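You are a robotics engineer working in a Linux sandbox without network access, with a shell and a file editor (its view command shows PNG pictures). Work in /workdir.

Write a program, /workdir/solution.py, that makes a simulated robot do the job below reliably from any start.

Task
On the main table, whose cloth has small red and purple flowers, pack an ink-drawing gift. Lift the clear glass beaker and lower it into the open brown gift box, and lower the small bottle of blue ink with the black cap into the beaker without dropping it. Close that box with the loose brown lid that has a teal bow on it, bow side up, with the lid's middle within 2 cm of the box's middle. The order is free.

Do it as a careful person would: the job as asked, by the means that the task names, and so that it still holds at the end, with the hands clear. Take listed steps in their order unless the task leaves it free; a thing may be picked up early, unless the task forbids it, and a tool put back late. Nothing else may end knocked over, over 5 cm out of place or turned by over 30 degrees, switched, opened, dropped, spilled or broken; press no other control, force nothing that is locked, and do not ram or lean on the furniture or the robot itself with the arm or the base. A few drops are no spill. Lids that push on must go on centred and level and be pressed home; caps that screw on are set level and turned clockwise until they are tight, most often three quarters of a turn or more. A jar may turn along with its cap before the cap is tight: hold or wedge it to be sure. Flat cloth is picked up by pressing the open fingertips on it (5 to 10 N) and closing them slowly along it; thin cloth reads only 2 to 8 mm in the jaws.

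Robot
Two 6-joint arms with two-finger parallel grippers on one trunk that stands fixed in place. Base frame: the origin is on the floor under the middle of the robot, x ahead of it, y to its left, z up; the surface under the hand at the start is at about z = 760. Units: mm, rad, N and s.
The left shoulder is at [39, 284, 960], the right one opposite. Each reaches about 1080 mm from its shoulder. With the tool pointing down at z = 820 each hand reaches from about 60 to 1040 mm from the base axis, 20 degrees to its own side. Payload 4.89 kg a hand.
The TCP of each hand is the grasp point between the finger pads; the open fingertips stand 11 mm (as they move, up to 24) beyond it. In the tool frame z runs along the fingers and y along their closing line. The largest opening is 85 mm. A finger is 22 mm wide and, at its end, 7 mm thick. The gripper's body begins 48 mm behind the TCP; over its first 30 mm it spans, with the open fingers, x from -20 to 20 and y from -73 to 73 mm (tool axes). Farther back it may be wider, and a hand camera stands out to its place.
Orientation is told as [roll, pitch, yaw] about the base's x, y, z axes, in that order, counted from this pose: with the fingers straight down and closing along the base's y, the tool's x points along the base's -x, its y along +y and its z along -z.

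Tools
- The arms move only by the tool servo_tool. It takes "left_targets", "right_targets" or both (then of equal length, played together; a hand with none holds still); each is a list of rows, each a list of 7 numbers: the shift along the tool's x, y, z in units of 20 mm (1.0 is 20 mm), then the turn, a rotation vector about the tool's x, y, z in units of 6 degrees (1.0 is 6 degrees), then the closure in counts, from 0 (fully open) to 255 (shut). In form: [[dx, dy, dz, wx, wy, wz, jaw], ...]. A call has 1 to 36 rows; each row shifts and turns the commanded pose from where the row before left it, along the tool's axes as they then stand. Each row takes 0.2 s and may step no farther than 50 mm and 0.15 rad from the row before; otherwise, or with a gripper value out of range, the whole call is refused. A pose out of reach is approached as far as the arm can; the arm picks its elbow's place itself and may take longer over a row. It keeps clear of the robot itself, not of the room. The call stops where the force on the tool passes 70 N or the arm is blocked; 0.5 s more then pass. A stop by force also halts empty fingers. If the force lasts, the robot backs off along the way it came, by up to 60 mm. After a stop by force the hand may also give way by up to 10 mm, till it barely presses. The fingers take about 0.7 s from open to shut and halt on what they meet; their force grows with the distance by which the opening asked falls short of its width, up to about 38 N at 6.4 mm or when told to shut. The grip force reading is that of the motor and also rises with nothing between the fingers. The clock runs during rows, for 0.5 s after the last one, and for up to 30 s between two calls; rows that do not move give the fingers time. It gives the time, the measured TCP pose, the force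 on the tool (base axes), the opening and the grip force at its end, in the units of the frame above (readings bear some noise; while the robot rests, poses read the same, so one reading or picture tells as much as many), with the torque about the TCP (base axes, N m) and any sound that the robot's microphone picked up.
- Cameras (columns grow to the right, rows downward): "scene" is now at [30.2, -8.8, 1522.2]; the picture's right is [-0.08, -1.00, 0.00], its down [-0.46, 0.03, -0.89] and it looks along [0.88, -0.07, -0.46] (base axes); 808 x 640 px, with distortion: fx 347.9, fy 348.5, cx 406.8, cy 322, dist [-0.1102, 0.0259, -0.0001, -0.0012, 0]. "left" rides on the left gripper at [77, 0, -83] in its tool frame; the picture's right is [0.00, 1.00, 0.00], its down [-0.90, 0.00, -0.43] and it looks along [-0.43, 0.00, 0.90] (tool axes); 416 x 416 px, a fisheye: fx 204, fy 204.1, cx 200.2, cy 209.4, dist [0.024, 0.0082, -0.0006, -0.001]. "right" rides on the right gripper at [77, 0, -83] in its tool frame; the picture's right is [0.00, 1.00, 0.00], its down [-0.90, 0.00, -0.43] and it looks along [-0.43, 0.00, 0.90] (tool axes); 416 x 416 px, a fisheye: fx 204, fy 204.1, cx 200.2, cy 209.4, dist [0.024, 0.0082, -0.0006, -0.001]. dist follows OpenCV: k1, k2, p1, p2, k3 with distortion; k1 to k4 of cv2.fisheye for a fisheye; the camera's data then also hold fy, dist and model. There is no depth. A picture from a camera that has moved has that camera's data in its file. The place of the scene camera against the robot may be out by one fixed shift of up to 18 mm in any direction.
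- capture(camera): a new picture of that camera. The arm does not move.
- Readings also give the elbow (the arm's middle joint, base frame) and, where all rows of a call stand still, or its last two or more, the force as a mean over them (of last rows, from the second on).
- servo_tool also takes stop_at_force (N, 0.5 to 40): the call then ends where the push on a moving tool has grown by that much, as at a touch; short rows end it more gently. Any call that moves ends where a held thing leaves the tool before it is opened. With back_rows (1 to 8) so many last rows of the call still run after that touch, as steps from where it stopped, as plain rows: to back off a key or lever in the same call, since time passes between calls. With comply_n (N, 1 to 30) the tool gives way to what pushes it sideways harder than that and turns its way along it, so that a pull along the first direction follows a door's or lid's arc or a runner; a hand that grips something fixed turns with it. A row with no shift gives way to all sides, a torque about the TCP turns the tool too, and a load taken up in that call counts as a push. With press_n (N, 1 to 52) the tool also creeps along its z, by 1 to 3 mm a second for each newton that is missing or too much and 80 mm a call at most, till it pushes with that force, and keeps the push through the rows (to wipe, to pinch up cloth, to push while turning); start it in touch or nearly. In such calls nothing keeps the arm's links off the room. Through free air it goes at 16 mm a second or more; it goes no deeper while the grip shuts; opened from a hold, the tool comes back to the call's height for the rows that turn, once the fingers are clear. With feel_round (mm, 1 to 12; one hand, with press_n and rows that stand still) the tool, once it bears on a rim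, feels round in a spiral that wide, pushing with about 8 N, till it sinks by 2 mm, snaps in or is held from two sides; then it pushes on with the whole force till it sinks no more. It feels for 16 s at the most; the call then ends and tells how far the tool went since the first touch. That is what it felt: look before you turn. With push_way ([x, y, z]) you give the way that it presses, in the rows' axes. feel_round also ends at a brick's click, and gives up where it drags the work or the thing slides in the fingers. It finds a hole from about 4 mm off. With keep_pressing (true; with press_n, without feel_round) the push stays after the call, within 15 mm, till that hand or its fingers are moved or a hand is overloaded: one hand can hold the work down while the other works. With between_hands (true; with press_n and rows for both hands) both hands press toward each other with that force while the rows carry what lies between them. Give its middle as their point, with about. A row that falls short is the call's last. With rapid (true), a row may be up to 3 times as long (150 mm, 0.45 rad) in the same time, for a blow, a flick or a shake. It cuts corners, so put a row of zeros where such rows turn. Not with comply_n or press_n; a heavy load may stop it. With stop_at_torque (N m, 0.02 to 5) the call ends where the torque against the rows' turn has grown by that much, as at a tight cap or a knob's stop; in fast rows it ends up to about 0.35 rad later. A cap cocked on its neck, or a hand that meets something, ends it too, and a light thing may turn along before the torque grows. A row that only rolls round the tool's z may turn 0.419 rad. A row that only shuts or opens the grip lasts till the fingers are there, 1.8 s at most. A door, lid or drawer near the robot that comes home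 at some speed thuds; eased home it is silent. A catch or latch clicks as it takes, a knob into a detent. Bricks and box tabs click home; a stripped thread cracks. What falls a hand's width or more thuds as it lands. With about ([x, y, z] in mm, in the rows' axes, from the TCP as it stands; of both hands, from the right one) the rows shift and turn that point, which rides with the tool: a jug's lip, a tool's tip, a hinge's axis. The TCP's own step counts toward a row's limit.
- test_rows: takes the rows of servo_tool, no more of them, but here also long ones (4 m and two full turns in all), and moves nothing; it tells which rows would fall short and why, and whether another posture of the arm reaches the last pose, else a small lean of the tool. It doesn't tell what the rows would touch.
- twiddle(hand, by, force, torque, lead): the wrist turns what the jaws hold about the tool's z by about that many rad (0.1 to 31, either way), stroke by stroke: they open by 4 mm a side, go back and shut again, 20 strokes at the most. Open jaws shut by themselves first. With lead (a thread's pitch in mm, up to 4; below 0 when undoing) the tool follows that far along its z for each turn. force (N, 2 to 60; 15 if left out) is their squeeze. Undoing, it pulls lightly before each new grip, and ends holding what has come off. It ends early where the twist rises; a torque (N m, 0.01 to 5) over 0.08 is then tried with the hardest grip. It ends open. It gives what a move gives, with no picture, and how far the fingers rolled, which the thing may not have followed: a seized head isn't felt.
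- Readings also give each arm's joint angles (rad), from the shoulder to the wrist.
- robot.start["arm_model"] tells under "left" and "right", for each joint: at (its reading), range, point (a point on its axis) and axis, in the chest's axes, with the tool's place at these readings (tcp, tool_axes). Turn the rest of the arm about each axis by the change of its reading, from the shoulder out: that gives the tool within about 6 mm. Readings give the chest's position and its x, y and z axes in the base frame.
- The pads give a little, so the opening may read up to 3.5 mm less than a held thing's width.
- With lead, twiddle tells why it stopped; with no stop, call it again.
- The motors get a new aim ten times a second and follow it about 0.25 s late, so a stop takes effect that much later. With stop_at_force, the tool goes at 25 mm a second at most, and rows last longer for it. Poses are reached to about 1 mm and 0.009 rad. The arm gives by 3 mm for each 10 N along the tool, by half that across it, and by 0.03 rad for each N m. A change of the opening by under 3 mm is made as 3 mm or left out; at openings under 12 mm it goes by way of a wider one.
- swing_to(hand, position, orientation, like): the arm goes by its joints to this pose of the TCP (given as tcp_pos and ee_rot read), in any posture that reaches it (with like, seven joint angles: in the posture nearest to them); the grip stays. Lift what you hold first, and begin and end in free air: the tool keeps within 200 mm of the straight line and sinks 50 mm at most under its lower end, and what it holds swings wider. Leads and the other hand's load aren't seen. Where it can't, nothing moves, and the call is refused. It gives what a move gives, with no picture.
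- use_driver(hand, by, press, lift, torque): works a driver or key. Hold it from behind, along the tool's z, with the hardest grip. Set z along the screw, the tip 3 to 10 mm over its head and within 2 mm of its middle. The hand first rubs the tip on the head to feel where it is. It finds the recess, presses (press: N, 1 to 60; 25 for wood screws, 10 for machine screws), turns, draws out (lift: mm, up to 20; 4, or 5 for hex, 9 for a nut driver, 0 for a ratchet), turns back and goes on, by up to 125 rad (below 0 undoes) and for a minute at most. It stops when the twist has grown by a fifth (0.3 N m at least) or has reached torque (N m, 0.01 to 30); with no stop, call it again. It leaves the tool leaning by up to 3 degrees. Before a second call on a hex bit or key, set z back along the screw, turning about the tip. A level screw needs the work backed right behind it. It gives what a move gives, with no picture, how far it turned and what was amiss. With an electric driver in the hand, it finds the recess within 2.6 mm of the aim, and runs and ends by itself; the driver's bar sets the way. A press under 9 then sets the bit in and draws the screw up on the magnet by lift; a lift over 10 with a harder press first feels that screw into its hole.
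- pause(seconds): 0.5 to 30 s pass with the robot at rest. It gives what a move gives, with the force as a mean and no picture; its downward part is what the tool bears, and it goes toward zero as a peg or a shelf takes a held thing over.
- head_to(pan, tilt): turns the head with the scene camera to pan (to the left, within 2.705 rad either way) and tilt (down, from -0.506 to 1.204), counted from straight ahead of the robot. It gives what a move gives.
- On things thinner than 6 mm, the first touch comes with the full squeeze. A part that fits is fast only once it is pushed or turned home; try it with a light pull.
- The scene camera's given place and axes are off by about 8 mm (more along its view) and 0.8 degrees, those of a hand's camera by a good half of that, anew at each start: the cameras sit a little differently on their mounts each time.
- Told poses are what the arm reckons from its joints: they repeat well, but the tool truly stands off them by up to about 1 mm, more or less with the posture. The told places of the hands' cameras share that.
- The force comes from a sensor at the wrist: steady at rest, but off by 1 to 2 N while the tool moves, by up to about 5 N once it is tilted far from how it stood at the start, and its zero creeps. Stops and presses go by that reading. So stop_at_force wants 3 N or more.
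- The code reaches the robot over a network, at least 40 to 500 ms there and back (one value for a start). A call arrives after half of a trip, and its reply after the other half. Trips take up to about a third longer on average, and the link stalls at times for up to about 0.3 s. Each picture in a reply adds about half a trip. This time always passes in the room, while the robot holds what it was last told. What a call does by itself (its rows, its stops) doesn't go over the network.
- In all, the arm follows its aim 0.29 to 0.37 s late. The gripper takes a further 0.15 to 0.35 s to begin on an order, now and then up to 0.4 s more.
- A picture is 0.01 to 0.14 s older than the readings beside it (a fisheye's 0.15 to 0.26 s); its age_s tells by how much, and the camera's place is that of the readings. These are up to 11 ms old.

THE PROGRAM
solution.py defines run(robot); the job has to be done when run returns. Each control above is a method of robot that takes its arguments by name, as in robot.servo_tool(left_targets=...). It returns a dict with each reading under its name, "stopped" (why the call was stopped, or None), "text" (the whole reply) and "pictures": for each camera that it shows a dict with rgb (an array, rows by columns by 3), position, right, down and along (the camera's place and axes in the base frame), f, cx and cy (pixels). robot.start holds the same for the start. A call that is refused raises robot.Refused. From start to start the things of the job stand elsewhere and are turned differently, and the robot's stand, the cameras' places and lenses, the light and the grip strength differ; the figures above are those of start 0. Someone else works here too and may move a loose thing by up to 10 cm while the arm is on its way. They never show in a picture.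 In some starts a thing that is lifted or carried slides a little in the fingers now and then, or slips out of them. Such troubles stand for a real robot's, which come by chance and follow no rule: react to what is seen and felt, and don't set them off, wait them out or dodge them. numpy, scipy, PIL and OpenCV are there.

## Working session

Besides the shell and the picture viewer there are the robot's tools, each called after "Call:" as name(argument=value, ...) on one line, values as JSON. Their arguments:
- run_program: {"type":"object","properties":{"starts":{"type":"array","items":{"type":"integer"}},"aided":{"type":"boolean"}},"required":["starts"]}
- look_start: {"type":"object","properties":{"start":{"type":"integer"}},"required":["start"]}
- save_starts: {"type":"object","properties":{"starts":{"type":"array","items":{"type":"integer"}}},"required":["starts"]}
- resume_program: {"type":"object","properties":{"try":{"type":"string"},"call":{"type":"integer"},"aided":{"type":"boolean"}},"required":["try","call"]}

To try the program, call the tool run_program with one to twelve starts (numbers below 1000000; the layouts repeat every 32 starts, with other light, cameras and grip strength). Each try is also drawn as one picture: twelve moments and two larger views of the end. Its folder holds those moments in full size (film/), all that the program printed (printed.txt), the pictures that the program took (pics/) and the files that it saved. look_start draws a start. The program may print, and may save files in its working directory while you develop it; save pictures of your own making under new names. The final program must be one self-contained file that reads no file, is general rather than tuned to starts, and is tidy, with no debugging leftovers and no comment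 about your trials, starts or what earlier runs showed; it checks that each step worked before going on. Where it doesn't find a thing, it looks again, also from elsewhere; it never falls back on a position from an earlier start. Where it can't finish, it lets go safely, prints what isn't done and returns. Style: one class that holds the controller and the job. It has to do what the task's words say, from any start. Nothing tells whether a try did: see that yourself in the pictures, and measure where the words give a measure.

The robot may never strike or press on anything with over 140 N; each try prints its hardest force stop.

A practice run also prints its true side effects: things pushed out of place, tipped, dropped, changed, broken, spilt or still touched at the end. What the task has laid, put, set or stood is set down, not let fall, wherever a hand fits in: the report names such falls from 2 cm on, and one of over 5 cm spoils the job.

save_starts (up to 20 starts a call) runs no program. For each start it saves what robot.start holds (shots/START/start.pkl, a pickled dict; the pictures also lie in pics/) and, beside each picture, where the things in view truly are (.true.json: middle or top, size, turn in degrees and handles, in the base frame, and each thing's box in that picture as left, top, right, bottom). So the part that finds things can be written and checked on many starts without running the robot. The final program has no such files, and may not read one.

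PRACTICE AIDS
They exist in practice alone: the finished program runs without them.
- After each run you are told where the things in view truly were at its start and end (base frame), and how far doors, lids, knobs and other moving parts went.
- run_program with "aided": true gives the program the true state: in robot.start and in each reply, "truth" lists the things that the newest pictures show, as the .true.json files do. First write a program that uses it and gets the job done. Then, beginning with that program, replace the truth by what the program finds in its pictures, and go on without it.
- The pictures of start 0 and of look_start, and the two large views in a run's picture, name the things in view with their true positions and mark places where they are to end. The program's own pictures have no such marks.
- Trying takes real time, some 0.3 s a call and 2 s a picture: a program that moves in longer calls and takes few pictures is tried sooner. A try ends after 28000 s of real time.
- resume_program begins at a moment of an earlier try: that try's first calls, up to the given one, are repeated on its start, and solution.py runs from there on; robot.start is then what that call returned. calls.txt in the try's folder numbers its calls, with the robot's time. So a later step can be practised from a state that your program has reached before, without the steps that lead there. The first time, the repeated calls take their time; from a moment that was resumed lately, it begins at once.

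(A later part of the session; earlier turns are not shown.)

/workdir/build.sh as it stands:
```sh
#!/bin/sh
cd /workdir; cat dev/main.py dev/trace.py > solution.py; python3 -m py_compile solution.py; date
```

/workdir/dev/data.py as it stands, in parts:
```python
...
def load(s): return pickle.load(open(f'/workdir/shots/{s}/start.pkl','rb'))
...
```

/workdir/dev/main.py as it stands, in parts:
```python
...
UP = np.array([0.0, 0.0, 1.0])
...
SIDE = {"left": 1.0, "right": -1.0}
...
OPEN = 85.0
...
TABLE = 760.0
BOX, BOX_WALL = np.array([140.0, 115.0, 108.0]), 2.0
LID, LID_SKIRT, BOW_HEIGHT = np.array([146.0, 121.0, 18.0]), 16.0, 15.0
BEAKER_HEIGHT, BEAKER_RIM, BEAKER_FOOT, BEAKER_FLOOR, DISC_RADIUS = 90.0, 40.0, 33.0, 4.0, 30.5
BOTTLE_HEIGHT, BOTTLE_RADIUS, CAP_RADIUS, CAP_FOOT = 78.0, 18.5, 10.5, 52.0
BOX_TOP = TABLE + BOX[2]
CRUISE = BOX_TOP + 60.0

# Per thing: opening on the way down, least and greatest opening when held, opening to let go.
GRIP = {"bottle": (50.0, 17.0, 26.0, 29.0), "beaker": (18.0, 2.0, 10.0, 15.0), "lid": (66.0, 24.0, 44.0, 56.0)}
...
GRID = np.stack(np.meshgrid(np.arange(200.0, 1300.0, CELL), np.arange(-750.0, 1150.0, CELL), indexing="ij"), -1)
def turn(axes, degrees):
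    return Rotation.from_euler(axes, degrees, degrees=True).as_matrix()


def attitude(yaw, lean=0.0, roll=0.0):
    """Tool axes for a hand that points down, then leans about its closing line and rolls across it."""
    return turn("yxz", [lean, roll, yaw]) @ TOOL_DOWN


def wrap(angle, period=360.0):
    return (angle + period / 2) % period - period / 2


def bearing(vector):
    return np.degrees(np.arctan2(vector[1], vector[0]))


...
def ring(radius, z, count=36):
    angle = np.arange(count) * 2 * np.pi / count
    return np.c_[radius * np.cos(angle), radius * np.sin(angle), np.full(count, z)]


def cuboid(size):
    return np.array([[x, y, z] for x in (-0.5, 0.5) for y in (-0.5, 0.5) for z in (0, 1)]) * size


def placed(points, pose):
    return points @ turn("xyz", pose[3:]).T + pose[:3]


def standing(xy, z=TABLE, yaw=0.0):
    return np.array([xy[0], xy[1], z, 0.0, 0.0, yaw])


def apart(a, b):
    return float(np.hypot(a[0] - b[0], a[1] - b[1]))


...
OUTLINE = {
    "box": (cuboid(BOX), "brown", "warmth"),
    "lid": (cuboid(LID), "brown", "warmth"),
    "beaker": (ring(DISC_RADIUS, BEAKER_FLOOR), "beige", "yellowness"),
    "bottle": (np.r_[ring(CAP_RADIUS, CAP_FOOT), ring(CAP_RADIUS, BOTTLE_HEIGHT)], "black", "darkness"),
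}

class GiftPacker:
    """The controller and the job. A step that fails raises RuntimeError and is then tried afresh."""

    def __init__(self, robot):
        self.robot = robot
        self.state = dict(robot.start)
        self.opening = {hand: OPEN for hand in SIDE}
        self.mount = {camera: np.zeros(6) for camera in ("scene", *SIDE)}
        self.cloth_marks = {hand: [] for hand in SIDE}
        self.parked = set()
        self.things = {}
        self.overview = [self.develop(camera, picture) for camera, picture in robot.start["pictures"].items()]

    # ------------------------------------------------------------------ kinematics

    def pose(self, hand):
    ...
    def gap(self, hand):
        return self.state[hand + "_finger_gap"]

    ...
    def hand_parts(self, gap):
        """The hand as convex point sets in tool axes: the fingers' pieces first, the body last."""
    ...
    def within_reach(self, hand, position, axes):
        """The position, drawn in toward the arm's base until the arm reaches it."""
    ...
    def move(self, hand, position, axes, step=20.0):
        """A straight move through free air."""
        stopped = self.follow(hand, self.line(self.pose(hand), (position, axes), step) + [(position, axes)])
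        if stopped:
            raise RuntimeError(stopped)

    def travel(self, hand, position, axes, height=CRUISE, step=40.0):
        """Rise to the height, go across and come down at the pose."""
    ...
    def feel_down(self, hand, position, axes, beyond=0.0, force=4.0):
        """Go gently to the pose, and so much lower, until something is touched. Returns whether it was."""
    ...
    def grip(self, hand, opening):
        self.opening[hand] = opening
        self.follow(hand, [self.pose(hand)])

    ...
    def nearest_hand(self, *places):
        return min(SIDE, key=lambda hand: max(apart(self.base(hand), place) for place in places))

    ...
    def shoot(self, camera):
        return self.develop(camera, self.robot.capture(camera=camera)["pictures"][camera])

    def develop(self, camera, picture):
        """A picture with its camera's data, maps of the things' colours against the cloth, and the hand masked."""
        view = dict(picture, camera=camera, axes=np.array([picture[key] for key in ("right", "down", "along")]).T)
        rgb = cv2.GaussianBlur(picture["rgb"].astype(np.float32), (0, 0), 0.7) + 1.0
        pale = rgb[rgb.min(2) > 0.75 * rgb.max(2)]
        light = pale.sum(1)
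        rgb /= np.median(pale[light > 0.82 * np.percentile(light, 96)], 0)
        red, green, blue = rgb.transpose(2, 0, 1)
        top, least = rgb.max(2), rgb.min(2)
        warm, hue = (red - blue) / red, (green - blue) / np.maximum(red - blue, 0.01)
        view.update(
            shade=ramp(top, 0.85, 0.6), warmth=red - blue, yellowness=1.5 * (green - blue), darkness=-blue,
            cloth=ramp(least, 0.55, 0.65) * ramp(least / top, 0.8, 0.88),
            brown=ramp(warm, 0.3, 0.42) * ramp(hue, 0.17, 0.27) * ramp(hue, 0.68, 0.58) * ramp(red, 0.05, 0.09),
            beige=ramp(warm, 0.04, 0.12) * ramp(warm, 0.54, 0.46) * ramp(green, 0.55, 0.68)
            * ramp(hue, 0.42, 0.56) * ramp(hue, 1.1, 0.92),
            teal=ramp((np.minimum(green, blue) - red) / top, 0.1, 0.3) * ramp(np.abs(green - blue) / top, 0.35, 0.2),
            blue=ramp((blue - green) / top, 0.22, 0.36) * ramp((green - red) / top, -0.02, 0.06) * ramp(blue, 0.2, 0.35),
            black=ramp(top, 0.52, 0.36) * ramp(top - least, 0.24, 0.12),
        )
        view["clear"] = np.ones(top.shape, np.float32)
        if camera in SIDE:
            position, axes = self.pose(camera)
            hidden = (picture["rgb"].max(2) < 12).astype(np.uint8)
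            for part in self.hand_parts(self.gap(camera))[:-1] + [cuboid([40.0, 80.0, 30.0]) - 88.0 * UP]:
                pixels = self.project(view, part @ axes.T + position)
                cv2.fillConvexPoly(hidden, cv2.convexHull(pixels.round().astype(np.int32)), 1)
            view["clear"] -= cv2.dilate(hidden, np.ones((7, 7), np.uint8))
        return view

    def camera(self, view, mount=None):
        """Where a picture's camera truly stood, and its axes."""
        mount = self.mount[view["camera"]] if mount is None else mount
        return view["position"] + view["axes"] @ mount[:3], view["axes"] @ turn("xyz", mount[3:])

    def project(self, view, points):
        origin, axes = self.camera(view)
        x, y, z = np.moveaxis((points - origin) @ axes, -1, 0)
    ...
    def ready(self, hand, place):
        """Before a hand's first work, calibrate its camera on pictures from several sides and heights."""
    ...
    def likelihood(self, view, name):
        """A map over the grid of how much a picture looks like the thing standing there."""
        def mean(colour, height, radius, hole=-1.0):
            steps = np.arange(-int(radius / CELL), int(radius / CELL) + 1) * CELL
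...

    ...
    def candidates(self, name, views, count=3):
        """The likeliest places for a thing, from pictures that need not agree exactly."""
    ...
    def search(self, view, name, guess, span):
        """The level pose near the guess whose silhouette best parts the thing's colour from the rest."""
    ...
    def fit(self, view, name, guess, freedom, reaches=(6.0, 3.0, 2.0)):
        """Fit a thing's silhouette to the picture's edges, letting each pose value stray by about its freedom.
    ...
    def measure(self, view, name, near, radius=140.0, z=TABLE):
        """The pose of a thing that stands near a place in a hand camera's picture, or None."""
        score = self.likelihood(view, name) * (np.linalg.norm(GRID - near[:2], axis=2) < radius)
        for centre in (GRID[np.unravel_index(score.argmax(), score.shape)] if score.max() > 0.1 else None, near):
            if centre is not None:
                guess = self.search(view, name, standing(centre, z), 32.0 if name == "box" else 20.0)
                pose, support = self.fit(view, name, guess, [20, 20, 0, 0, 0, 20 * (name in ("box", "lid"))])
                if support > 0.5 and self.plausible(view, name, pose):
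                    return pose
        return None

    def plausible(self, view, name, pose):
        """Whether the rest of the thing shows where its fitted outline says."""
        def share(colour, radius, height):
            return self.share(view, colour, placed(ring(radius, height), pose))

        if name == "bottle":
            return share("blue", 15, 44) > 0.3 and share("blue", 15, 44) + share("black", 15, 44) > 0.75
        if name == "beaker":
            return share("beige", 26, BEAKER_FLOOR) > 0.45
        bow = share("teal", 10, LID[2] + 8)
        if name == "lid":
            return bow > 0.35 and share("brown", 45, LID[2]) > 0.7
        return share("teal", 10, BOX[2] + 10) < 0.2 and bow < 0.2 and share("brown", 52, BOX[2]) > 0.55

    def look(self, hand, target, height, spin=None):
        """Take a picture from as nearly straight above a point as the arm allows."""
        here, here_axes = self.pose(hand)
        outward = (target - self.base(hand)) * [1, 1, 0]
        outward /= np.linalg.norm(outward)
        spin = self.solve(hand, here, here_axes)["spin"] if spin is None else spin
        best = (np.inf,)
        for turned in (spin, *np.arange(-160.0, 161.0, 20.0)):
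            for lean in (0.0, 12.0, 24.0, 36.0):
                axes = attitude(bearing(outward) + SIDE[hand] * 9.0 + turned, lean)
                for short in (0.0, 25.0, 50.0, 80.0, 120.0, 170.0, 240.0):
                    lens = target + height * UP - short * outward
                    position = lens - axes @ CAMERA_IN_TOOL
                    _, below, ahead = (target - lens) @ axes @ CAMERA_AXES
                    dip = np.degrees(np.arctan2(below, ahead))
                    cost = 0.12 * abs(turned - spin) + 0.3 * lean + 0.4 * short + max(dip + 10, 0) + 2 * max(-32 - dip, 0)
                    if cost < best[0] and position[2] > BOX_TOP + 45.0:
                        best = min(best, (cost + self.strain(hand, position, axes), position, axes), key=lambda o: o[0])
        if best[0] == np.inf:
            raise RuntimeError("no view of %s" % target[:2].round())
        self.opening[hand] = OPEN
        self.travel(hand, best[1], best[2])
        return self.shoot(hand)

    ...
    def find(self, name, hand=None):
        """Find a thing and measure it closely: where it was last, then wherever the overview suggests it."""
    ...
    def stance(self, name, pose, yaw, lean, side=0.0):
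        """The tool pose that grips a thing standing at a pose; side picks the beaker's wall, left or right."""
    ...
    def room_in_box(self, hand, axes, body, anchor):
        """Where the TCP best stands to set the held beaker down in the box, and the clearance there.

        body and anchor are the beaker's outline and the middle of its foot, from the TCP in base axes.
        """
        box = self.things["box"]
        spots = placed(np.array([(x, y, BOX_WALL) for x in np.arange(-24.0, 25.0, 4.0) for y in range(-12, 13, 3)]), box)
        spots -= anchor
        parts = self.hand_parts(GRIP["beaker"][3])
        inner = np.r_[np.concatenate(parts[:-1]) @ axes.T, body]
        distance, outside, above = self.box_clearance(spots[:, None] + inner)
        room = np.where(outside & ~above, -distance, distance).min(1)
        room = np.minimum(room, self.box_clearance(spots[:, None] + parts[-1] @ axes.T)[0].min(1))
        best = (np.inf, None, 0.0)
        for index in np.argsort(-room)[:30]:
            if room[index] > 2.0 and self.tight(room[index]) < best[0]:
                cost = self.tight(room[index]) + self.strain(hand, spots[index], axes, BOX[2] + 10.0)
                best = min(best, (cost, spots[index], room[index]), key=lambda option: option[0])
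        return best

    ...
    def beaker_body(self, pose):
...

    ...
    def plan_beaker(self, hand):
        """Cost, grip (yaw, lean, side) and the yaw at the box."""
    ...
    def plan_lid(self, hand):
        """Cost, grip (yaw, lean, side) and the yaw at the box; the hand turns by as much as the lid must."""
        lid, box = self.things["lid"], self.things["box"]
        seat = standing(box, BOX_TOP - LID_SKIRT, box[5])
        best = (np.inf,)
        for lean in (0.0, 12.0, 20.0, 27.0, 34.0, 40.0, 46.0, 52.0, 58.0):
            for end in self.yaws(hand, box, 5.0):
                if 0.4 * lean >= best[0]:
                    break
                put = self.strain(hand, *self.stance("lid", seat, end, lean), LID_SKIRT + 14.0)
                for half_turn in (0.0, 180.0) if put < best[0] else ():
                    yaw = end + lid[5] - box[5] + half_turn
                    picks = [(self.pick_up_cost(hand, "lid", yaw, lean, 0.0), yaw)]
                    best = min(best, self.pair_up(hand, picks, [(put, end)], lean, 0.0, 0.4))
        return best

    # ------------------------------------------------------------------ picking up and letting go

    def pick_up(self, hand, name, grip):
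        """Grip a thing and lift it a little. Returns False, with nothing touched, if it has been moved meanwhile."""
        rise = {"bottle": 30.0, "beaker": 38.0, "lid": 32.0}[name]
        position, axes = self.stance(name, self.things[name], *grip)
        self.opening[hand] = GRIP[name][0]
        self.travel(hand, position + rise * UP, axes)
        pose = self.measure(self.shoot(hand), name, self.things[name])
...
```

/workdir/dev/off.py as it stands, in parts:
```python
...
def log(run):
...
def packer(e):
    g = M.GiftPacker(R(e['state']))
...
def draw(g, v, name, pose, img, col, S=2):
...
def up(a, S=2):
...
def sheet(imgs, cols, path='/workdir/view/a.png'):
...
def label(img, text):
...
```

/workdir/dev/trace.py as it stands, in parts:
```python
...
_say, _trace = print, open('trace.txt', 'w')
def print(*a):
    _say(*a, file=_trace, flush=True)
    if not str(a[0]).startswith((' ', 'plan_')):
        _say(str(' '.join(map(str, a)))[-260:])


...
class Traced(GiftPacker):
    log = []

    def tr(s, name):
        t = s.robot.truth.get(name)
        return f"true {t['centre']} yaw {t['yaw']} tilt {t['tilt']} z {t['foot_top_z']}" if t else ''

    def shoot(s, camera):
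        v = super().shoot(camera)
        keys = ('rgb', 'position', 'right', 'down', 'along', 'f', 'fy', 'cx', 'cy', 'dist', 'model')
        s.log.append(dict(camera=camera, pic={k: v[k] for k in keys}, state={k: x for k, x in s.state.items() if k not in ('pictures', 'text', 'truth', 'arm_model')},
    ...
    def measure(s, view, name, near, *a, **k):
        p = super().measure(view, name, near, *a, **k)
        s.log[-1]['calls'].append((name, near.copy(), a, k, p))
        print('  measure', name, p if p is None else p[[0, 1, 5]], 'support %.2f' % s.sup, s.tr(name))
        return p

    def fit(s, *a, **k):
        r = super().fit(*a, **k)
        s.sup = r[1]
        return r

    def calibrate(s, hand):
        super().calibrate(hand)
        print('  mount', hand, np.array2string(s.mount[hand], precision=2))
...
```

View /workdir/runs/008_start0/film.png

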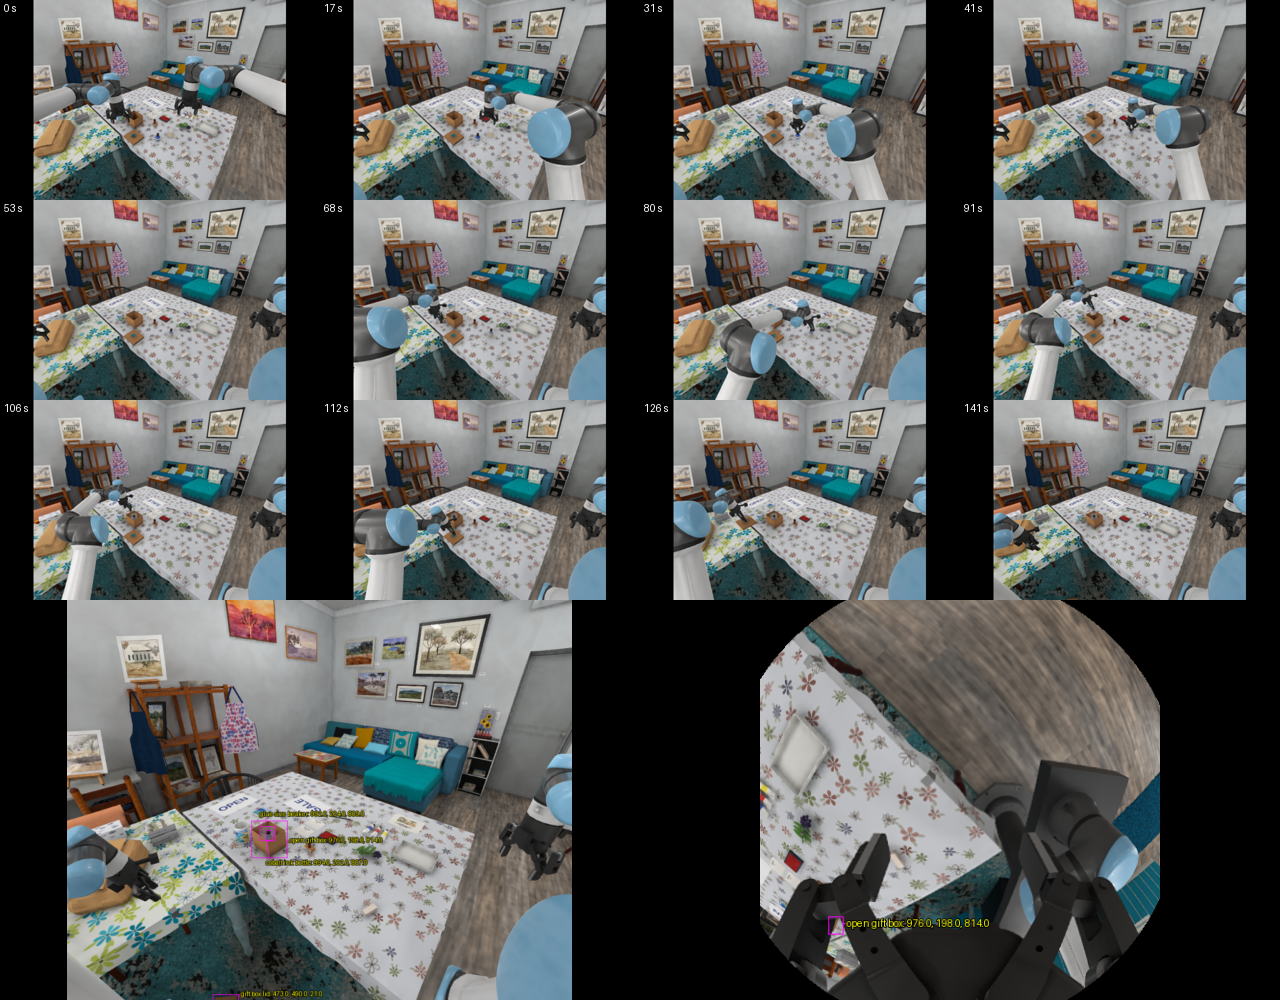

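```bash
cd /workdir && cut -c1-210 runs/008_start11/trace.txt | grep -v "^    t=" | tail -n 22 | head -12; cat > dev/show.py <<'EOF'
"""show.py run:idx ...  pictures with true outlines (green) and measured (red)"""
from off import *
ims=[]; S=float(sys.argv[2]) if False else 1.5
cols=int(sys.argv[1]); plain='-p' in sys.argv
for a in sys.argv[2:]:
    if a[0]=='-': continue
    run,idx=a.split(':'); L=log(run)
    for i in idx.split(','):
        e=L[int(i)]; g,v=packer(e); im=up(v['rgb'],S if e['camera']!='scene' else 1)
        if not plain and e['camera']!='scene':
            cs,_=cv2.findContours((up(v['clear'],S)[...,0]>128).astype(np.uint8),cv2.RETR_LIST,cv2.CHAIN_APPROX_NONE); cv2.drawContours(im,cs,-1,(0,120,255),1)
            for n,near,_,_,p in e['calls']:
                if p is not None: draw(g,v,n,p,im,(255,0,0),S)
        ims.append(label(im,f'{run}:{i}'))
sheet(ims,cols)
EOF
cd dev; python3 show.py 3 008_start0:6,14,15,19,20 008_start11:6
```

```text
  measure bottle [ 888.2 -110.5    0. ] support 0.90 true [890.0, -109.0, 799.0] yaw 102.0 tilt 0 z [760.0, 838.0]
plan_bottle ('right',) [np.float64(0.1), array([151.5,   0. ,   0. ]), np.float64(150.3)] 0.1s
  pic 5
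  measure bottle [ 888.9 -111.     0. ] support 1.00 true [890.0, -109.0, 799.0] yaw 102.0 tilt 0 z [760.0, 838.0]
  pic 6
  load bottle [562.3  -9.3 861.1   0.4   0.5  -1.5] -> [561.9 -10.2 859.2  -0.4  -0.1  -1.5] support 0.89 true [563.0, -9.0, 900.0] yaw 101.0 tilt 1 z [861.0, 939.0]
  measure beaker None support 0.37 true [563.0, -8.0, 805.0] yaw -94.0 tilt 0 z [760.0, 850.0]
Traceback (most recent call last):
  File "solution.py", line 1068, in run
    g.run()
    ~~~~~^^
  File "solution.py", line 968, in run
```

View /workdir/view/a.png

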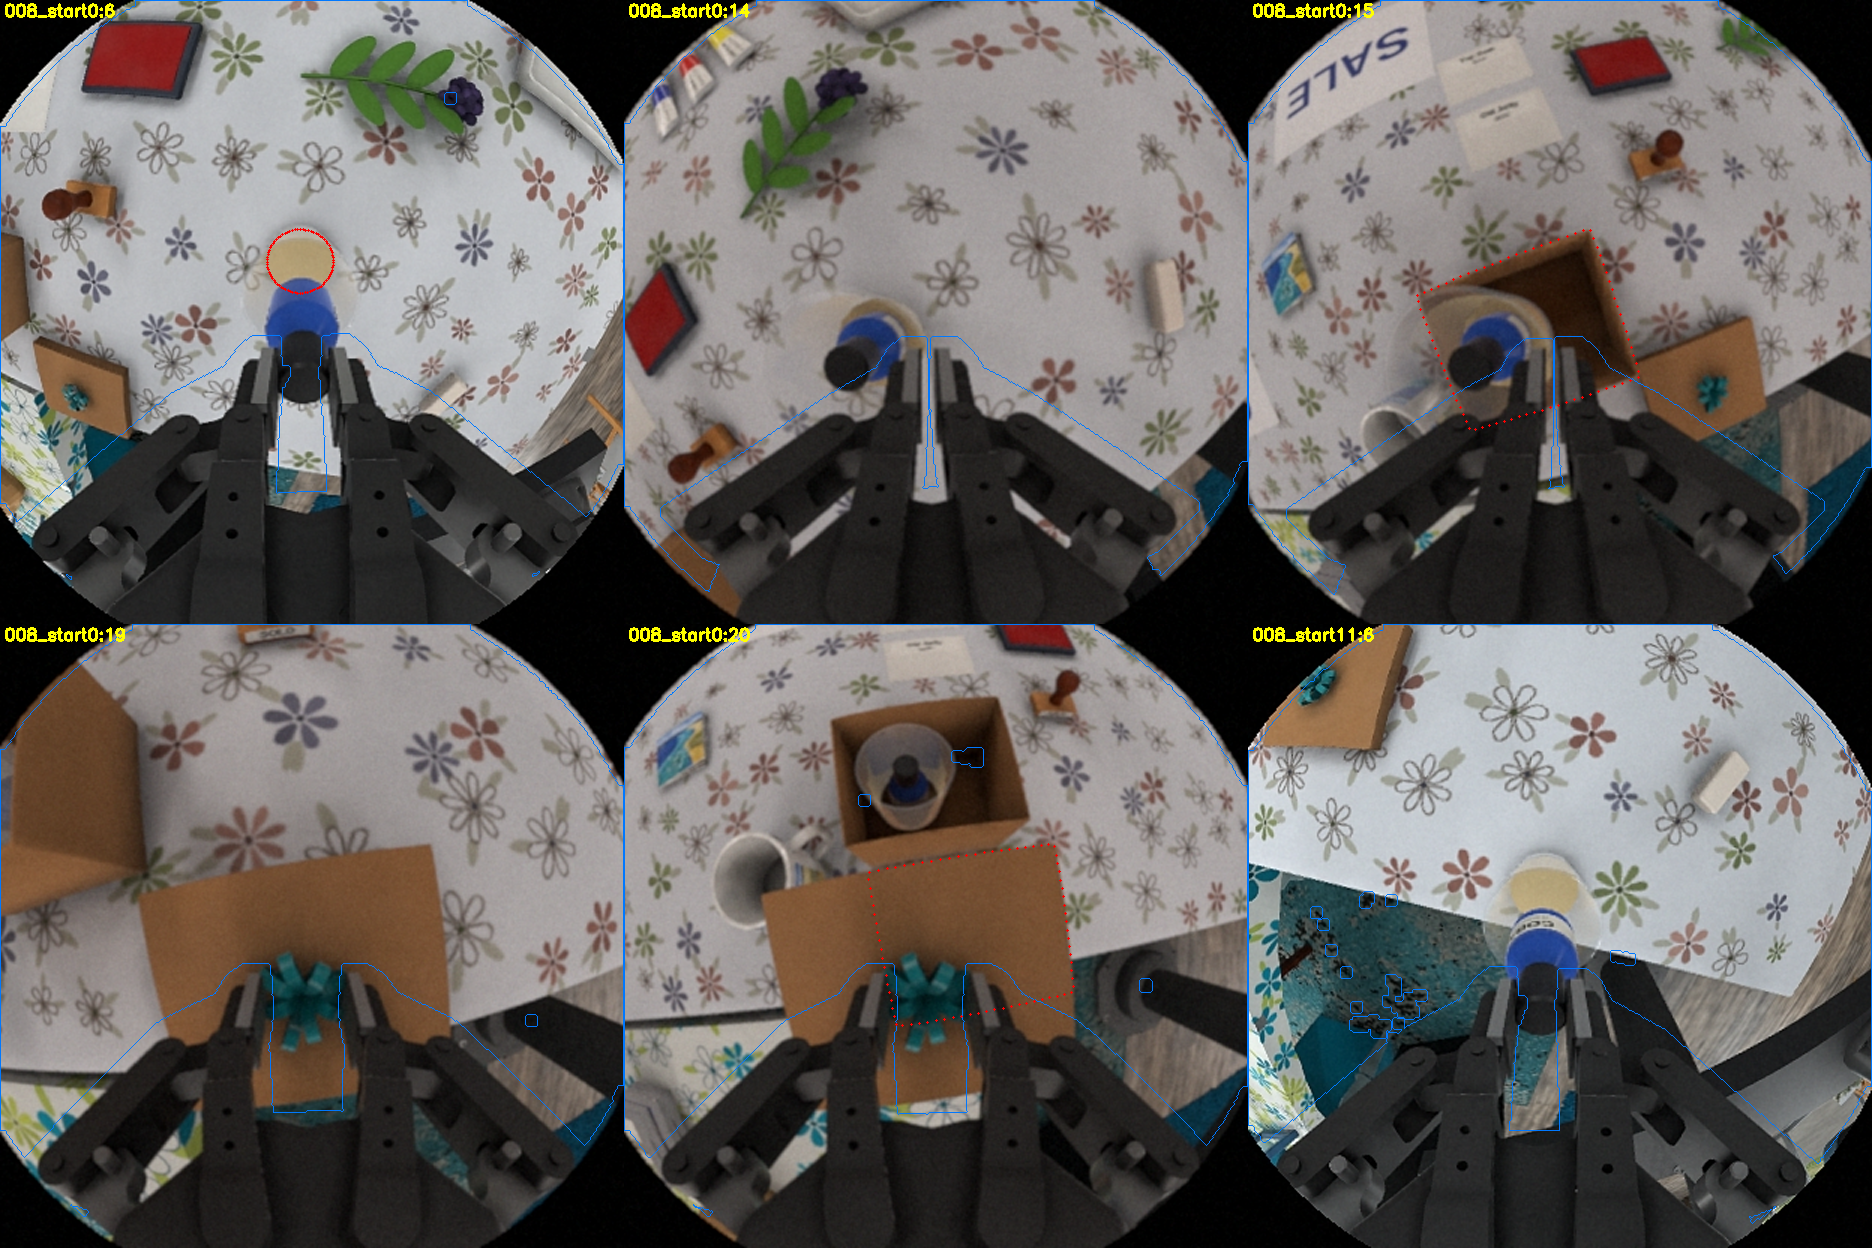

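```bash
cd /workdir && python3 - <<'EOF'
s=open('dev/main.py').read()

s=s.replace('''BOX, BOX_WALL = np.array([140.0, 115.0, 108.0]), 2.0
''','''BOX, BOX_WALL, BOX_FLOOR = np.array([140.0, 115.0, 108.0]), 2.0, 4.0
''')
s=s.replace('''BOX_TOP = TABLE + BOX[2]
''','''BOX_TOP = TABLE + BOX[2]
LID_SEAT = BOX_TOP - LID_SKIRT
''')
s=s.replace("placed(np.array([(x, y, BOX_WALL) for x in","placed(np.array([(x, y, BOX_FLOOR) for x in")
s=s.replace("seat = standing(box, BOX_TOP - LID_SKIRT, box[5])","seat = standing(box, LID_SEAT, box[5])")
s=s.replace('''

class GiftPacker:''','''
# Per thing that is carried: the convex part that hides what lies behind it.
BULK = {
    "lid": cuboid(LID + 4.0),
    "beaker": np.r_[ring(BEAKER_FOOT, 0.0), ring(22.0, BOTTLE_HEIGHT)],
    "bottle": np.r_[ring(BOTTLE_RADIUS, 0.0), ring(BOTTLE_RADIUS, CAP_FOOT), ring(CAP_RADIUS, BOTTLE_HEIGHT)],
}


class GiftPacker:''')
s=s.replace('''        self.things = {}
        self.overview''','''        self.things = {}
        self.load = None
        self.latest = None
        self.done = set()
        self.overview''')

old=s[s.index('''        view["clear"] = np.ones(top.shape'''):s.index("    def camera(self, view")]
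new='''        view["clear"] = np.ones(top.shape, np.float32)
        if camera in SIDE:
            rim = cv2.morphologyEx((picture["rgb"].max(2) < 12).astype(np.uint8), cv2.MORPH_OPEN, np.ones((11, 11)))
            view["clear"] -= cv2.dilate(rim, np.ones((9, 9)))
            position, axes = self.pose(camera)
            for part in self.hand_parts(self.gap(camera))[:-1] + [cuboid([40.0, 80.0, 30.0]) - 88.0 * UP]:
                self.hide(view, part @ axes.T + position)
        return view

    def hide(self, view, points):
        """Mark what lies behind a convex body as not to be seen in a picture."""
        mixed = (points[:, None] + points[::max(1, len(points) // 8)]).reshape(-1, 3) / 2
        hull = cv2.convexHull(self.project(view, np.r_[points, mixed]).round().astype(np.int32))
        cv2.fillConvexPoly(view["clear"], hull, 0.0)
        cv2.polylines(view["clear"], [hull], True, 0.0, 5)

'''
s=s.replace(old,new)

old=s[s.index('''        score = self.likelihood(view, name) * (np.linalg.norm(GRID - near'''):s.index("    def plausible(self")]
new='''        score = self.likelihood(view, name) * (np.linalg.norm(GRID - near[:2], axis=2) < radius)
        centres = [near] + ([GRID[np.unravel_index(score.argmax(), score.shape)]] if score.max() > 0.1 else [])
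        best = (0.5, None)
        for centre in centres:
            guess = self.search(view, name, standing(centre, z), 32.0 if name == "box" else 20.0)
            pose, support = self.fit(view, name, guess, [20, 20, 0, 0, 0, 20 * (name in ("box", "lid"))])
            if support > best[0] and self.plausible(view, name, pose):
                best = (support, pose)
            if best[0] > 0.85:
                break
        return best[1]

'''
s=s.replace(old,new)

old=s[s.index("    # ------------------------------------------------------------------ picking up and letting go"):]
new='''    # ------------------------------------------------------------------ picking up and setting down

    def pick_up(self, hand, name, grip):
        """Grip a thing and lift it a little. Returns False, with nothing touched, if it has been moved meanwhile."""
        rise = {"bottle": 30.0, "beaker": 38.0, "lid": 32.0}[name]
        position, axes = self.stance(name, self.things[name], *grip)
        self.ready(hand, position)
        self.opening[hand] = GRIP[name][0]
        self.travel(hand, position + rise * UP, axes)
        if not self.sighted(self.shoot(hand), name, 10.0):
            return False
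        position, axes = self.stance(name, self.things[name], *grip)
        self.move(hand, position + (rise - 10.0) * UP, axes)
        if self.feel_down(hand, position, axes) and self.pose(hand)[0][2] > position[2] + 4.0:
            raise RuntimeError("the fingers met something on their way down to the " + name)
        self.grip(hand, 0.0)
        if not self.grips(hand, name):
            raise RuntimeError("the fingers missed the " + name)
        self.load = {"hand": hand, "name": name, "origin": self.things[name], "origin axes": axes}
        self.take_along(self.things[name])
        self.move(hand, position + 25.0 * UP, axes, 8.0)
        self.check_load()
        return True

    def sighted(self, view, name, within):
        """Measure a thing anew. Returns whether it is seen so near to where it stood; None if it isn't seen."""
        before = self.things[name]
        pose = self.measure(view, name, before)
        if pose is None:
            return None
        pose[5] = before[5] + wrap(pose[5] - before[5], 180.0)
        self.things[name] = pose
        return apart(pose, before) < within and abs(pose[5] - before[5]) < within

    def grips(self, hand, name):
        return GRIP[name][1] < self.gap(hand) < GRIP[name][2]

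    def take_along(self, pose):
        """Note the load's pose against the tool."""
        position, axes = self.pose(self.load["hand"])
        self.load.update(foot=axes.T @ (pose[:3] - position), axes=axes.T @ turn("xyz", pose[3:]))

    def load_pose(self):
        position, axes = self.pose(self.load["hand"])
        angles = Rotation.from_matrix(axes @ self.load["axes"]).as_euler("xyz", degrees=True)
        return np.r_[position + axes @ self.load["foot"], angles]

    def check_load(self):
        """See that the load is still held and how it now sits in the fingers. Returns the picture, the load masked."""
        hand, name = self.load["hand"], self.load["name"]
        if not self.grips(hand, name):
            raise RuntimeError("the %s is no longer in the fingers" % name)
        view = self.shoot(hand)
        freedom = {"lid": [3, 3, 2, 4, 4, 4], "beaker": [6, 6, 2, 0, 0, 0], "bottle": [2, 2, 3, 4, 4, 0]}[name]
        pose, support = self.fit(view, name, self.load_pose(), freedom, (10.0, 5.0, 2.0))
        if support > 0.3:
            self.take_along(pose)
        self.hide(view, placed(BULK[name], self.load_pose()))
        return view

    def over(self, foot, axes):
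        """The TCP's place that brings the middle of the load's underside to a point."""
        return foot - axes @ self.load["foot"]

    def carry(self, position, axes):
        """Take the load to a pose of the hand, high over all that stands on the table."""
        hand = self.load["hand"]
        height = self.over((BOX_TOP + 14.0) * UP, axes)[2]
        self.travel(hand, self.within_reach(hand, position, axes), axes, height, 26.0)

    def carry_to(self, name, hover):
        """Carry the load to the pose that hover() gives, until a picture from there shows the target in its place."""
        for _ in range(4):
            position, axes = hover()
            self.carry(position, axes)
            seen = self.sighted(self.check_load(), name, 4.0)
            if seen:
                return
            if seen is None:
                self.carry(position + 90.0 * UP - 90.0 * turn("z", bearing(axes[:, 0]))[:, 0], axes)
                if self.sighted(self.check_load(), name, 4.0) is None:
                    break
        raise RuntimeError("the %s was not to be seen below the hand" % name)

    def set_down(self, foot, axes, rise):
        """Lower the load until it is felt to stand with its underside at a point, then let go and rise."""
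        hand, name = self.load["hand"], self.load["name"]
        if not self.feel_down(hand, self.over(foot, axes), axes, 9.0) or self.load_pose()[2] > foot[2] + 9.0:
            raise RuntimeError("the %s did not come to stand where it should" % name)
        self.let_go(rise)

    def let_go(self, rise):
        hand, name = self.load["hand"], self.load["name"]
        self.things[name], self.load = standing(self.load_pose(), yaw=self.load_pose()[5]), None
        self.grip(hand, max(GRIP[name][3], self.gap(hand) + 6.0))
        position, axes = self.pose(hand)
        self.move(hand, self.within_reach(hand, position + rise * UP, axes), axes, 10.0)

    def fetch(self, name, hand, plan):
        """Find a thing, plan its grip and pick it up, anew if it gets moved. Returns the grip and the yaw to end with."""
        for _ in range(4):
            self.find(name, hand())
            cost, *choice = plan(hand())
            if cost == np.inf:
                raise RuntimeError("no grip on the %s serves to bring it to its place" % name)
            if self.pick_up(hand(), name, choice[0]):
                return choice
        raise RuntimeError("the %s was never where it had just been seen" % name)

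    # ------------------------------------------------------------------ the job

    def bottle_is_in_beaker(self):
        """Whether the latest picture of the beaker shows the bottle standing in it."""
        beaker = self.things["beaker"]
        bottle = self.measure(self.latest, "bottle", beaker, 40.0, beaker[2] + BEAKER_FLOOR)
        if bottle is None or apart(bottle, beaker) > BEAKER_FOOT - 10.0:
            return False
        self.things["bottle"] = bottle
        return True

    def bottle_into_beaker(self):
        self.find("beaker")
        if self.bottle_is_in_beaker():
            return
        (_, lean, _), yaw = self.fetch(
            "bottle", lambda: self.nearest_hand(self.things.get("bottle", self.things["beaker"]), self.things["beaker"]),
            self.plan_bottle)
        hand, axes = self.load["hand"], attitude(yaw, lean)
        self.carry_to("beaker", lambda: (self.over(self.things["beaker"][:3] + (BEAKER_HEIGHT + 12.0) * UP, axes), axes))
        floor = self.things["beaker"][:3] + BEAKER_FLOOR * UP
        self.move(hand, self.over(floor + (BEAKER_HEIGHT + 2.0) * UP, axes), axes)
        self.set_down(floor, axes, 45.0)
        self.find("beaker", hand)
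        if not self.bottle_is_in_beaker():
            raise RuntimeError("the bottle is not in the beaker")

    def beaker_is_in_box(self):
        """Whether the latest picture of the box shows the beaker, with the bottle, inside it."""
        box = self.things["box"]
        bottle = self.measure(self.latest, "bottle", box, 60.0, TABLE + BOX_FLOOR + BEAKER_FLOOR)
        return bottle is not None and apart(bottle, box) < 55.0

    def beaker_into_box(self):
        self.find("box")
        if self.beaker_is_in_box():
            return
        hand = self.nearest_hand(self.things["box"])

        def plan(hand):
            if not self.bottle_is_in_beaker():
                raise RuntimeError("the bottle is not in the beaker")
            return self.plan_beaker(hand)

        (_, lean, side), yaw = self.fetch("beaker", lambda: hand, plan)
        axes = attitude(yaw, lean, 3.0 * side)

        def spot():
            foot = axes @ self.load["foot"]
            position = self.room_in_box(hand, axes, self.beaker_body(np.r_[foot, 0, 0, 0]), foot)[1]
            if position is None:
                raise RuntimeError("the beaker, as it is held, does not fit into the box")
            return position + foot

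        self.carry_to("box", lambda: (self.over(spot() + (BOX[2] + 10.0) * UP, axes), axes))
        floor = spot()
        self.move(hand, self.over(floor + (BOX[2] + 4.0) * UP, axes), axes)
        self.set_down(floor, axes, 62.0)
        self.find("box", hand)
        if not self.beaker_is_in_box():
            raise RuntimeError("the beaker is not in the box")

    def lid_onto_box(self):
        hand = self.nearest_hand(self.things["box"])
        (yaw, _, _), end = self.fetch("lid", lambda: hand, self.plan_lid)
        turned, shift = self.things["lid"][5] + end - yaw, np.zeros(3)

        def seat(rise=0.0, back=0.0):
            box = self.things["box"]
            axes = turn("z", turned + wrap(box[5] - turned, 180.0)) @ self.load["axes"].T
            behind = -back * turn("z", bearing(axes[:, 0]))[:, 0]
            return self.over(np.r_[box[:2], LID_SEAT + rise] + shift + behind, axes), axes

        for attempt in range(8):
            if attempt % 3 == 0:
                self.carry_to("box", lambda: seat(75.0, 150.0))
            self.carry(*seat(LID_SKIRT + 8.0))
            self.check_load()
            self.move(hand, *seat(LID_SKIRT + 4.0))
            touched = self.feel_down(hand, *seat(), 5.0, 3.5)
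            self.check_load()
            corners = placed(cuboid(LID)[::2], self.load_pose())
            lift = corners[:, 2] - LID_SEAT
            if touched and np.abs(lift).max() < 6.0:
                break
            toward = (lift - lift.mean()) @ (corners - corners.mean(0)) * [1, 1, 0]
            shift += 1.6 * toward / np.linalg.norm(toward)
            position, axes = self.pose(hand)
            self.move(hand, position + (LID_SKIRT + 10.0 - lift.min()) * UP, axes, 8.0)
            self.check_load()
        else:
            raise RuntimeError("the lid would not go down over the box")
        self.let_go(50.0)
        if not self.lid_is_on_box(hand):
            raise RuntimeError("the lid does not sit on the box")

    def lid_is_on_box(self, hand):
        """Whether a look from above shows the lid level and fully down over the box."""
        box = self.things["box"]
        view = self.look(hand, np.r_[box[:2], BOX_TOP], 210.0)
        pose = self.measure(view, "lid", box, 40.0, LID_SEAT)
        if pose is None:
            return False
        pose = self.fit(view, "lid", pose, [10, 10, 10, 6, 6, 6])[0]
        return apart(pose, box) < 12.0 and np.abs(placed(cuboid(LID)[::2], pose)[:, 2] - LID_SEAT).max() < 8.0

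    def recover(self):
        """After a failed step: put back what is still held, and raise the hands."""
        if self.load and self.grips(self.load["hand"], self.load["name"]):
            hand, foot, axes = self.load["hand"], self.load["origin"][:3], self.load["origin axes"]
            self.carry(self.over(foot + 20.0 * UP, axes), axes)
            self.feel_down(hand, self.over(foot, axes), axes, 12.0)
            self.let_go(50.0)
        elif self.load:
            self.things[self.load["name"]], self.load = standing(self.load_pose()), None
        for hand in SIDE:
            position, axes = self.pose(hand)
            if position[2] < CRUISE:
                self.grip(hand, min(self.gap(hand) + 8.0, OPEN))
                self.move(hand, self.within_reach(hand, np.r_[position[:2], CRUISE], axes), axes, 10.0)

    def run(self):
        for name in OUTLINE:
            for place in self.candidates(name, self.overview, 1):
                self.things[name] = standing(place)
        for _ in range(6):
            try:
                self.recover()
                if "packed" not in self.done:
                    self.bottle_into_beaker()
                    self.beaker_into_box()
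                    self.done.add("packed")
                    del self.things["beaker"], self.things["bottle"]
                self.lid_onto_box()
                print("The gift is packed.")
                return
            except (RuntimeError, self.robot.Refused) as trouble:
                print("Trouble:", trouble)


def run(robot):
    GiftPacker(robot).run()
'''
s=s.replace(old,new)
s=s.replace('''        self.opening[hand] = OPEN
        self.travel(hand, best[1], best[2])''','''        self.opening[hand] = OPEN
        self.travel(hand, best[1], best[2])''')
open('dev/main.py','w').write(s)

t=open('dev/trace.py').read()
t=t.replace('''        print('  measure', name, p if p is None else p[[0, 1, 5]], 'support %.2f' % s.sup, s.tr(name))
''','''        print('  measure', name, p if p is None else p[[0, 1, 5]], 'sup', np.round(s.sups, 2).tolist(), s.tr(name))
''').replace('''        p = super().measure(view, name, near, *a, **k)
''','''        s.sups = []
        p = super().measure(view, name, near, *a, **k)
''').replace('''        s.sup = r[1]
''','''        s.sup = r[1]
        s.sups.append(r[1])
        if a[1] == 'lid' and a[3][2] == 10:
            print('  final lid', r[0], 'sup %.2f' % r[1], s.tr('lid'))
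''').replace("    log = []\n","    log, sups = [], []\n")
t=t.replace('''        _say(str(' '.join(map(str, a)))[-260:])''','''        _say(str(' '.join(map(str, a)))[-160:])''')
open('dev/trace.py','w').write(t)
EOF
./build.sh
```

```text
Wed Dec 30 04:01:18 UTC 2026
```

Call:
run_program(starts=[0,11,2,3], aided=true)

```text
start 0: the program ran to its end; ended at 662 s after 298 calls; force stops 0; side effects: none; picture: runs/009_start0/film.png
truly, at the start (base frame, mm): glue size beaker middle [769.0, -158.0, 805.0], turned -131.0 degrees; cobalt ink bottle middle [726.0, -35.0, 799.0], turned -109.0 degrees; size beaker top [769.0, -158.0, 764.0], turned -131.0 degrees; gift box lid middle [767.0, 185.0, 776.0], turned -135.0 degrees; open gift box middle [976.0, 198.0, 814.0], turned -135.0 degrees; block eraser middle [544.0, -233.0, 771.0], turned -65.0 degrees
truly, at the end (base frame, mm): glue size beaker middle [989.0, 203.0, 809.0], turned -128.0 degrees; open gift box top [976.0, 198.0, 762.0], turned -135.0 degrees; cobalt ink bottle middle [989.0, 204.0, 807.0], turned -117.0 degrees; size beaker top [989.0, 203.0, 768.0], turned -128.0 degrees; gift box lid middle [767.0, 185.0, 776.0], turned -135.0 degrees; open gift box middle [976.0, 198.0, 814.0], turned -135.0 degrees; lemon yellow paint tube middle [1013.0, -447.0, 771.0], turned -39.0 degrees; cadmium red paint tube middle [1048.0, -412.0, 771.0], turned -47.0 degrees; ultramarine paint tube middle [1083.0, -376.0, 771.0], turned -55.0 degrees; silk flower sprig middle [870.0, -304.0, 780.0], turned -125.0 degrees; paint tray middle [820.0, -552.0, 772.0], turned -135.0 degrees; smudged mount middle [1131.0, -636.0, 761.0], turned -135.0 degrees; red ink pad middle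 [1018.0, -127.0, 767.0], turned -135.0 degrees; drawing pencil middle [1216.0, -240.0, 764.0], turned -115.0 degrees; sold stamp middle [933.0, -14.0, 796.0], turned -135.0 degrees; price card middle [1174.0, -57.0, 760.0], turned -135.0 degrees
Trouble: the beaker is not in the box
Trouble: the beaker was not found
Trouble: the beaker was not found
Trouble: the beaker was not found
Trouble: the beaker was not found
Trouble: the beaker was not found

start 11: the program ran to its end; ended at 158 s after 72 calls; force stops 0; side effects: none; picture: runs/009_start11/film.png
truly, at the start (base frame, mm): glue size beaker middle [563.0, -8.0, 805.0], turned -94.0 degrees; cobalt ink bottle middle [890.0, -109.0, 799.0], turned 102.0 degrees; size beaker top [563.0, -8.0, 764.0], turned -94.0 degrees; gift box lid middle [851.0, 62.0, 776.0], turned -135.0 degrees; open gift box middle [1068.0, 126.0, 814.0], turned 48.0 degrees; block eraser middle [580.0, -198.0, 771.0], turned -65.0 degrees
truly, at the end (base frame, mm): gift box lid middle [1067.0, 127.0, 868.0], turned -132.0 degrees; open gift box middle [1068.0, 126.0, 814.0], turned 48.0 degrees; sold stamp middle [969.0, 21.0, 796.0], turned -135.0 degrees; price card middle [1138.0, 49.0, 760.0], turned -135.0 degrees; picture mug middle [1077.0, 371.0, 808.0], turned -105.0 degrees; red ink pad middle [1054.0, -92.0, 767.0], turned -135.0 degrees; price card middle [1209.0, -21.0, 760.0], turned -135.0 degrees
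The gift is packed.

start 2: the program ran to its end; ended at 159 s after 74 calls; force stops 0; side effects: none; picture: runs/009_start2/film.png
truly, at the start (base frame, mm): glue size beaker middle [686.0, -10.0, 805.0], turned -65.0 degrees; cobalt ink bottle middle [856.0, -165.0, 799.0], turned 66.0 degrees; size beaker top [686.0, -10.0, 764.0], turned -65.0 degrees; gift box lid middle [763.0, 146.0, 776.0], turned -135.0 degrees; open gift box middle [976.0, 198.0, 814.0], turned -135.0 degrees; block eraser middle [544.0, -233.0, 771.0], turned -65.0 degrees
truly, at the end (base frame, mm): gift box lid middle [976.0, 198.0, 868.0], turned -135.0 degrees; open gift box middle [976.0, 198.0, 814.0], turned -135.0 degrees; picture mug middle [1042.0, 336.0, 808.0], turned -105.0 degrees; sold stamp middle [933.0, -14.0, 796.0], turned -135.0 degrees; price card middle [1103.0, 14.0, 760.0], turned -135.0 degrees; red ink pad middle [1018.0, -127.0, 767.0], turned -135.0 degrees; price card middle [1174.0, -57.0, 760.0], turned -135.0 degrees; picture coaster middle [1329.0, 297.0, 770.0], turned -127.0 degrees; picture coaster middle [1329.0, 297.0, 766.0], turned -131.0 degrees; picture coaster middle [1329.0, 297.0, 762.0], turned -135.0 degrees
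The gift is packed.

start 3: the program ran to its end; ended at 429 s after 173 calls; force stops 0; side effects: none; picture: runs/009_start3/film.png
truly, at the start (base frame, mm): glue size beaker middle [783.0, -134.0, 805.0], turned -59.0 degrees; open gift box top [934.0, 211.0, 762.0], turned 134.0 degrees; cobalt ink bottle middle [566.0, -132.0, 799.0], turned -109.0 degrees; size beaker top [783.0, -134.0, 764.0], turned -59.0 degrees; gift box lid middle [697.0, 136.0, 776.0], turned -135.0 degrees; open gift box middle [934.0, 211.0, 814.0], turned 134.0 degrees; block eraser middle [509.0, -198.0, 771.0], turned -65.0 degrees
truly, at the end (base frame, mm): glue size beaker middle [783.0, -134.0, 805.0], turned -59.0 degrees; cobalt ink bottle middle [782.0, -135.0, 803.0], turned -118.0 degrees; size beaker top [783.0, -134.0, 764.0], turned -59.0 degrees; gift box lid middle [697.0, 136.0, 776.0], turned -135.0 degrees; open gift box middle [934.0, 211.0, 814.0], turned 134.0 degrees; silk flower sprig middle [834.0, -269.0, 780.0], turned -125.0 degrees; sold stamp middle [898.0, 21.0, 796.0], turned -135.0 degrees; red ink pad middle [983.0, -92.0, 767.0], turned -135.0 degrees; block eraser middle [509.0, -198.0, 771.0], turned -65.0 degrees; price card middle [1068.0, 49.0, 760.0], turned -135.0 degrees; cadmium red paint tube middle [1013.0, -376.0, 771.0], turned -47.0 degrees; lemon yellow paint tube middle [977.0, -411.0, 771.0], turned -39.0 degrees; ultramarine paint tube middle [1048.0, -341.0, 771.0], turned -55.0 degrees; paint tray middle [785.0, -516.0, 772.0], turned -135.0 degrees; price card middle [1138.0, -21.0, 760.0], turned -135.0 degrees
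Trouble: the beaker was never where it had just been seen
Trouble: the beaker was never where it had just been seen
Trouble: the beaker was never where it had just been seen
Trouble: the beaker was never where it had just been seen
Trouble: the beaker was never where it had just been seen
Trouble: the beaker was never where it had just been seen
```

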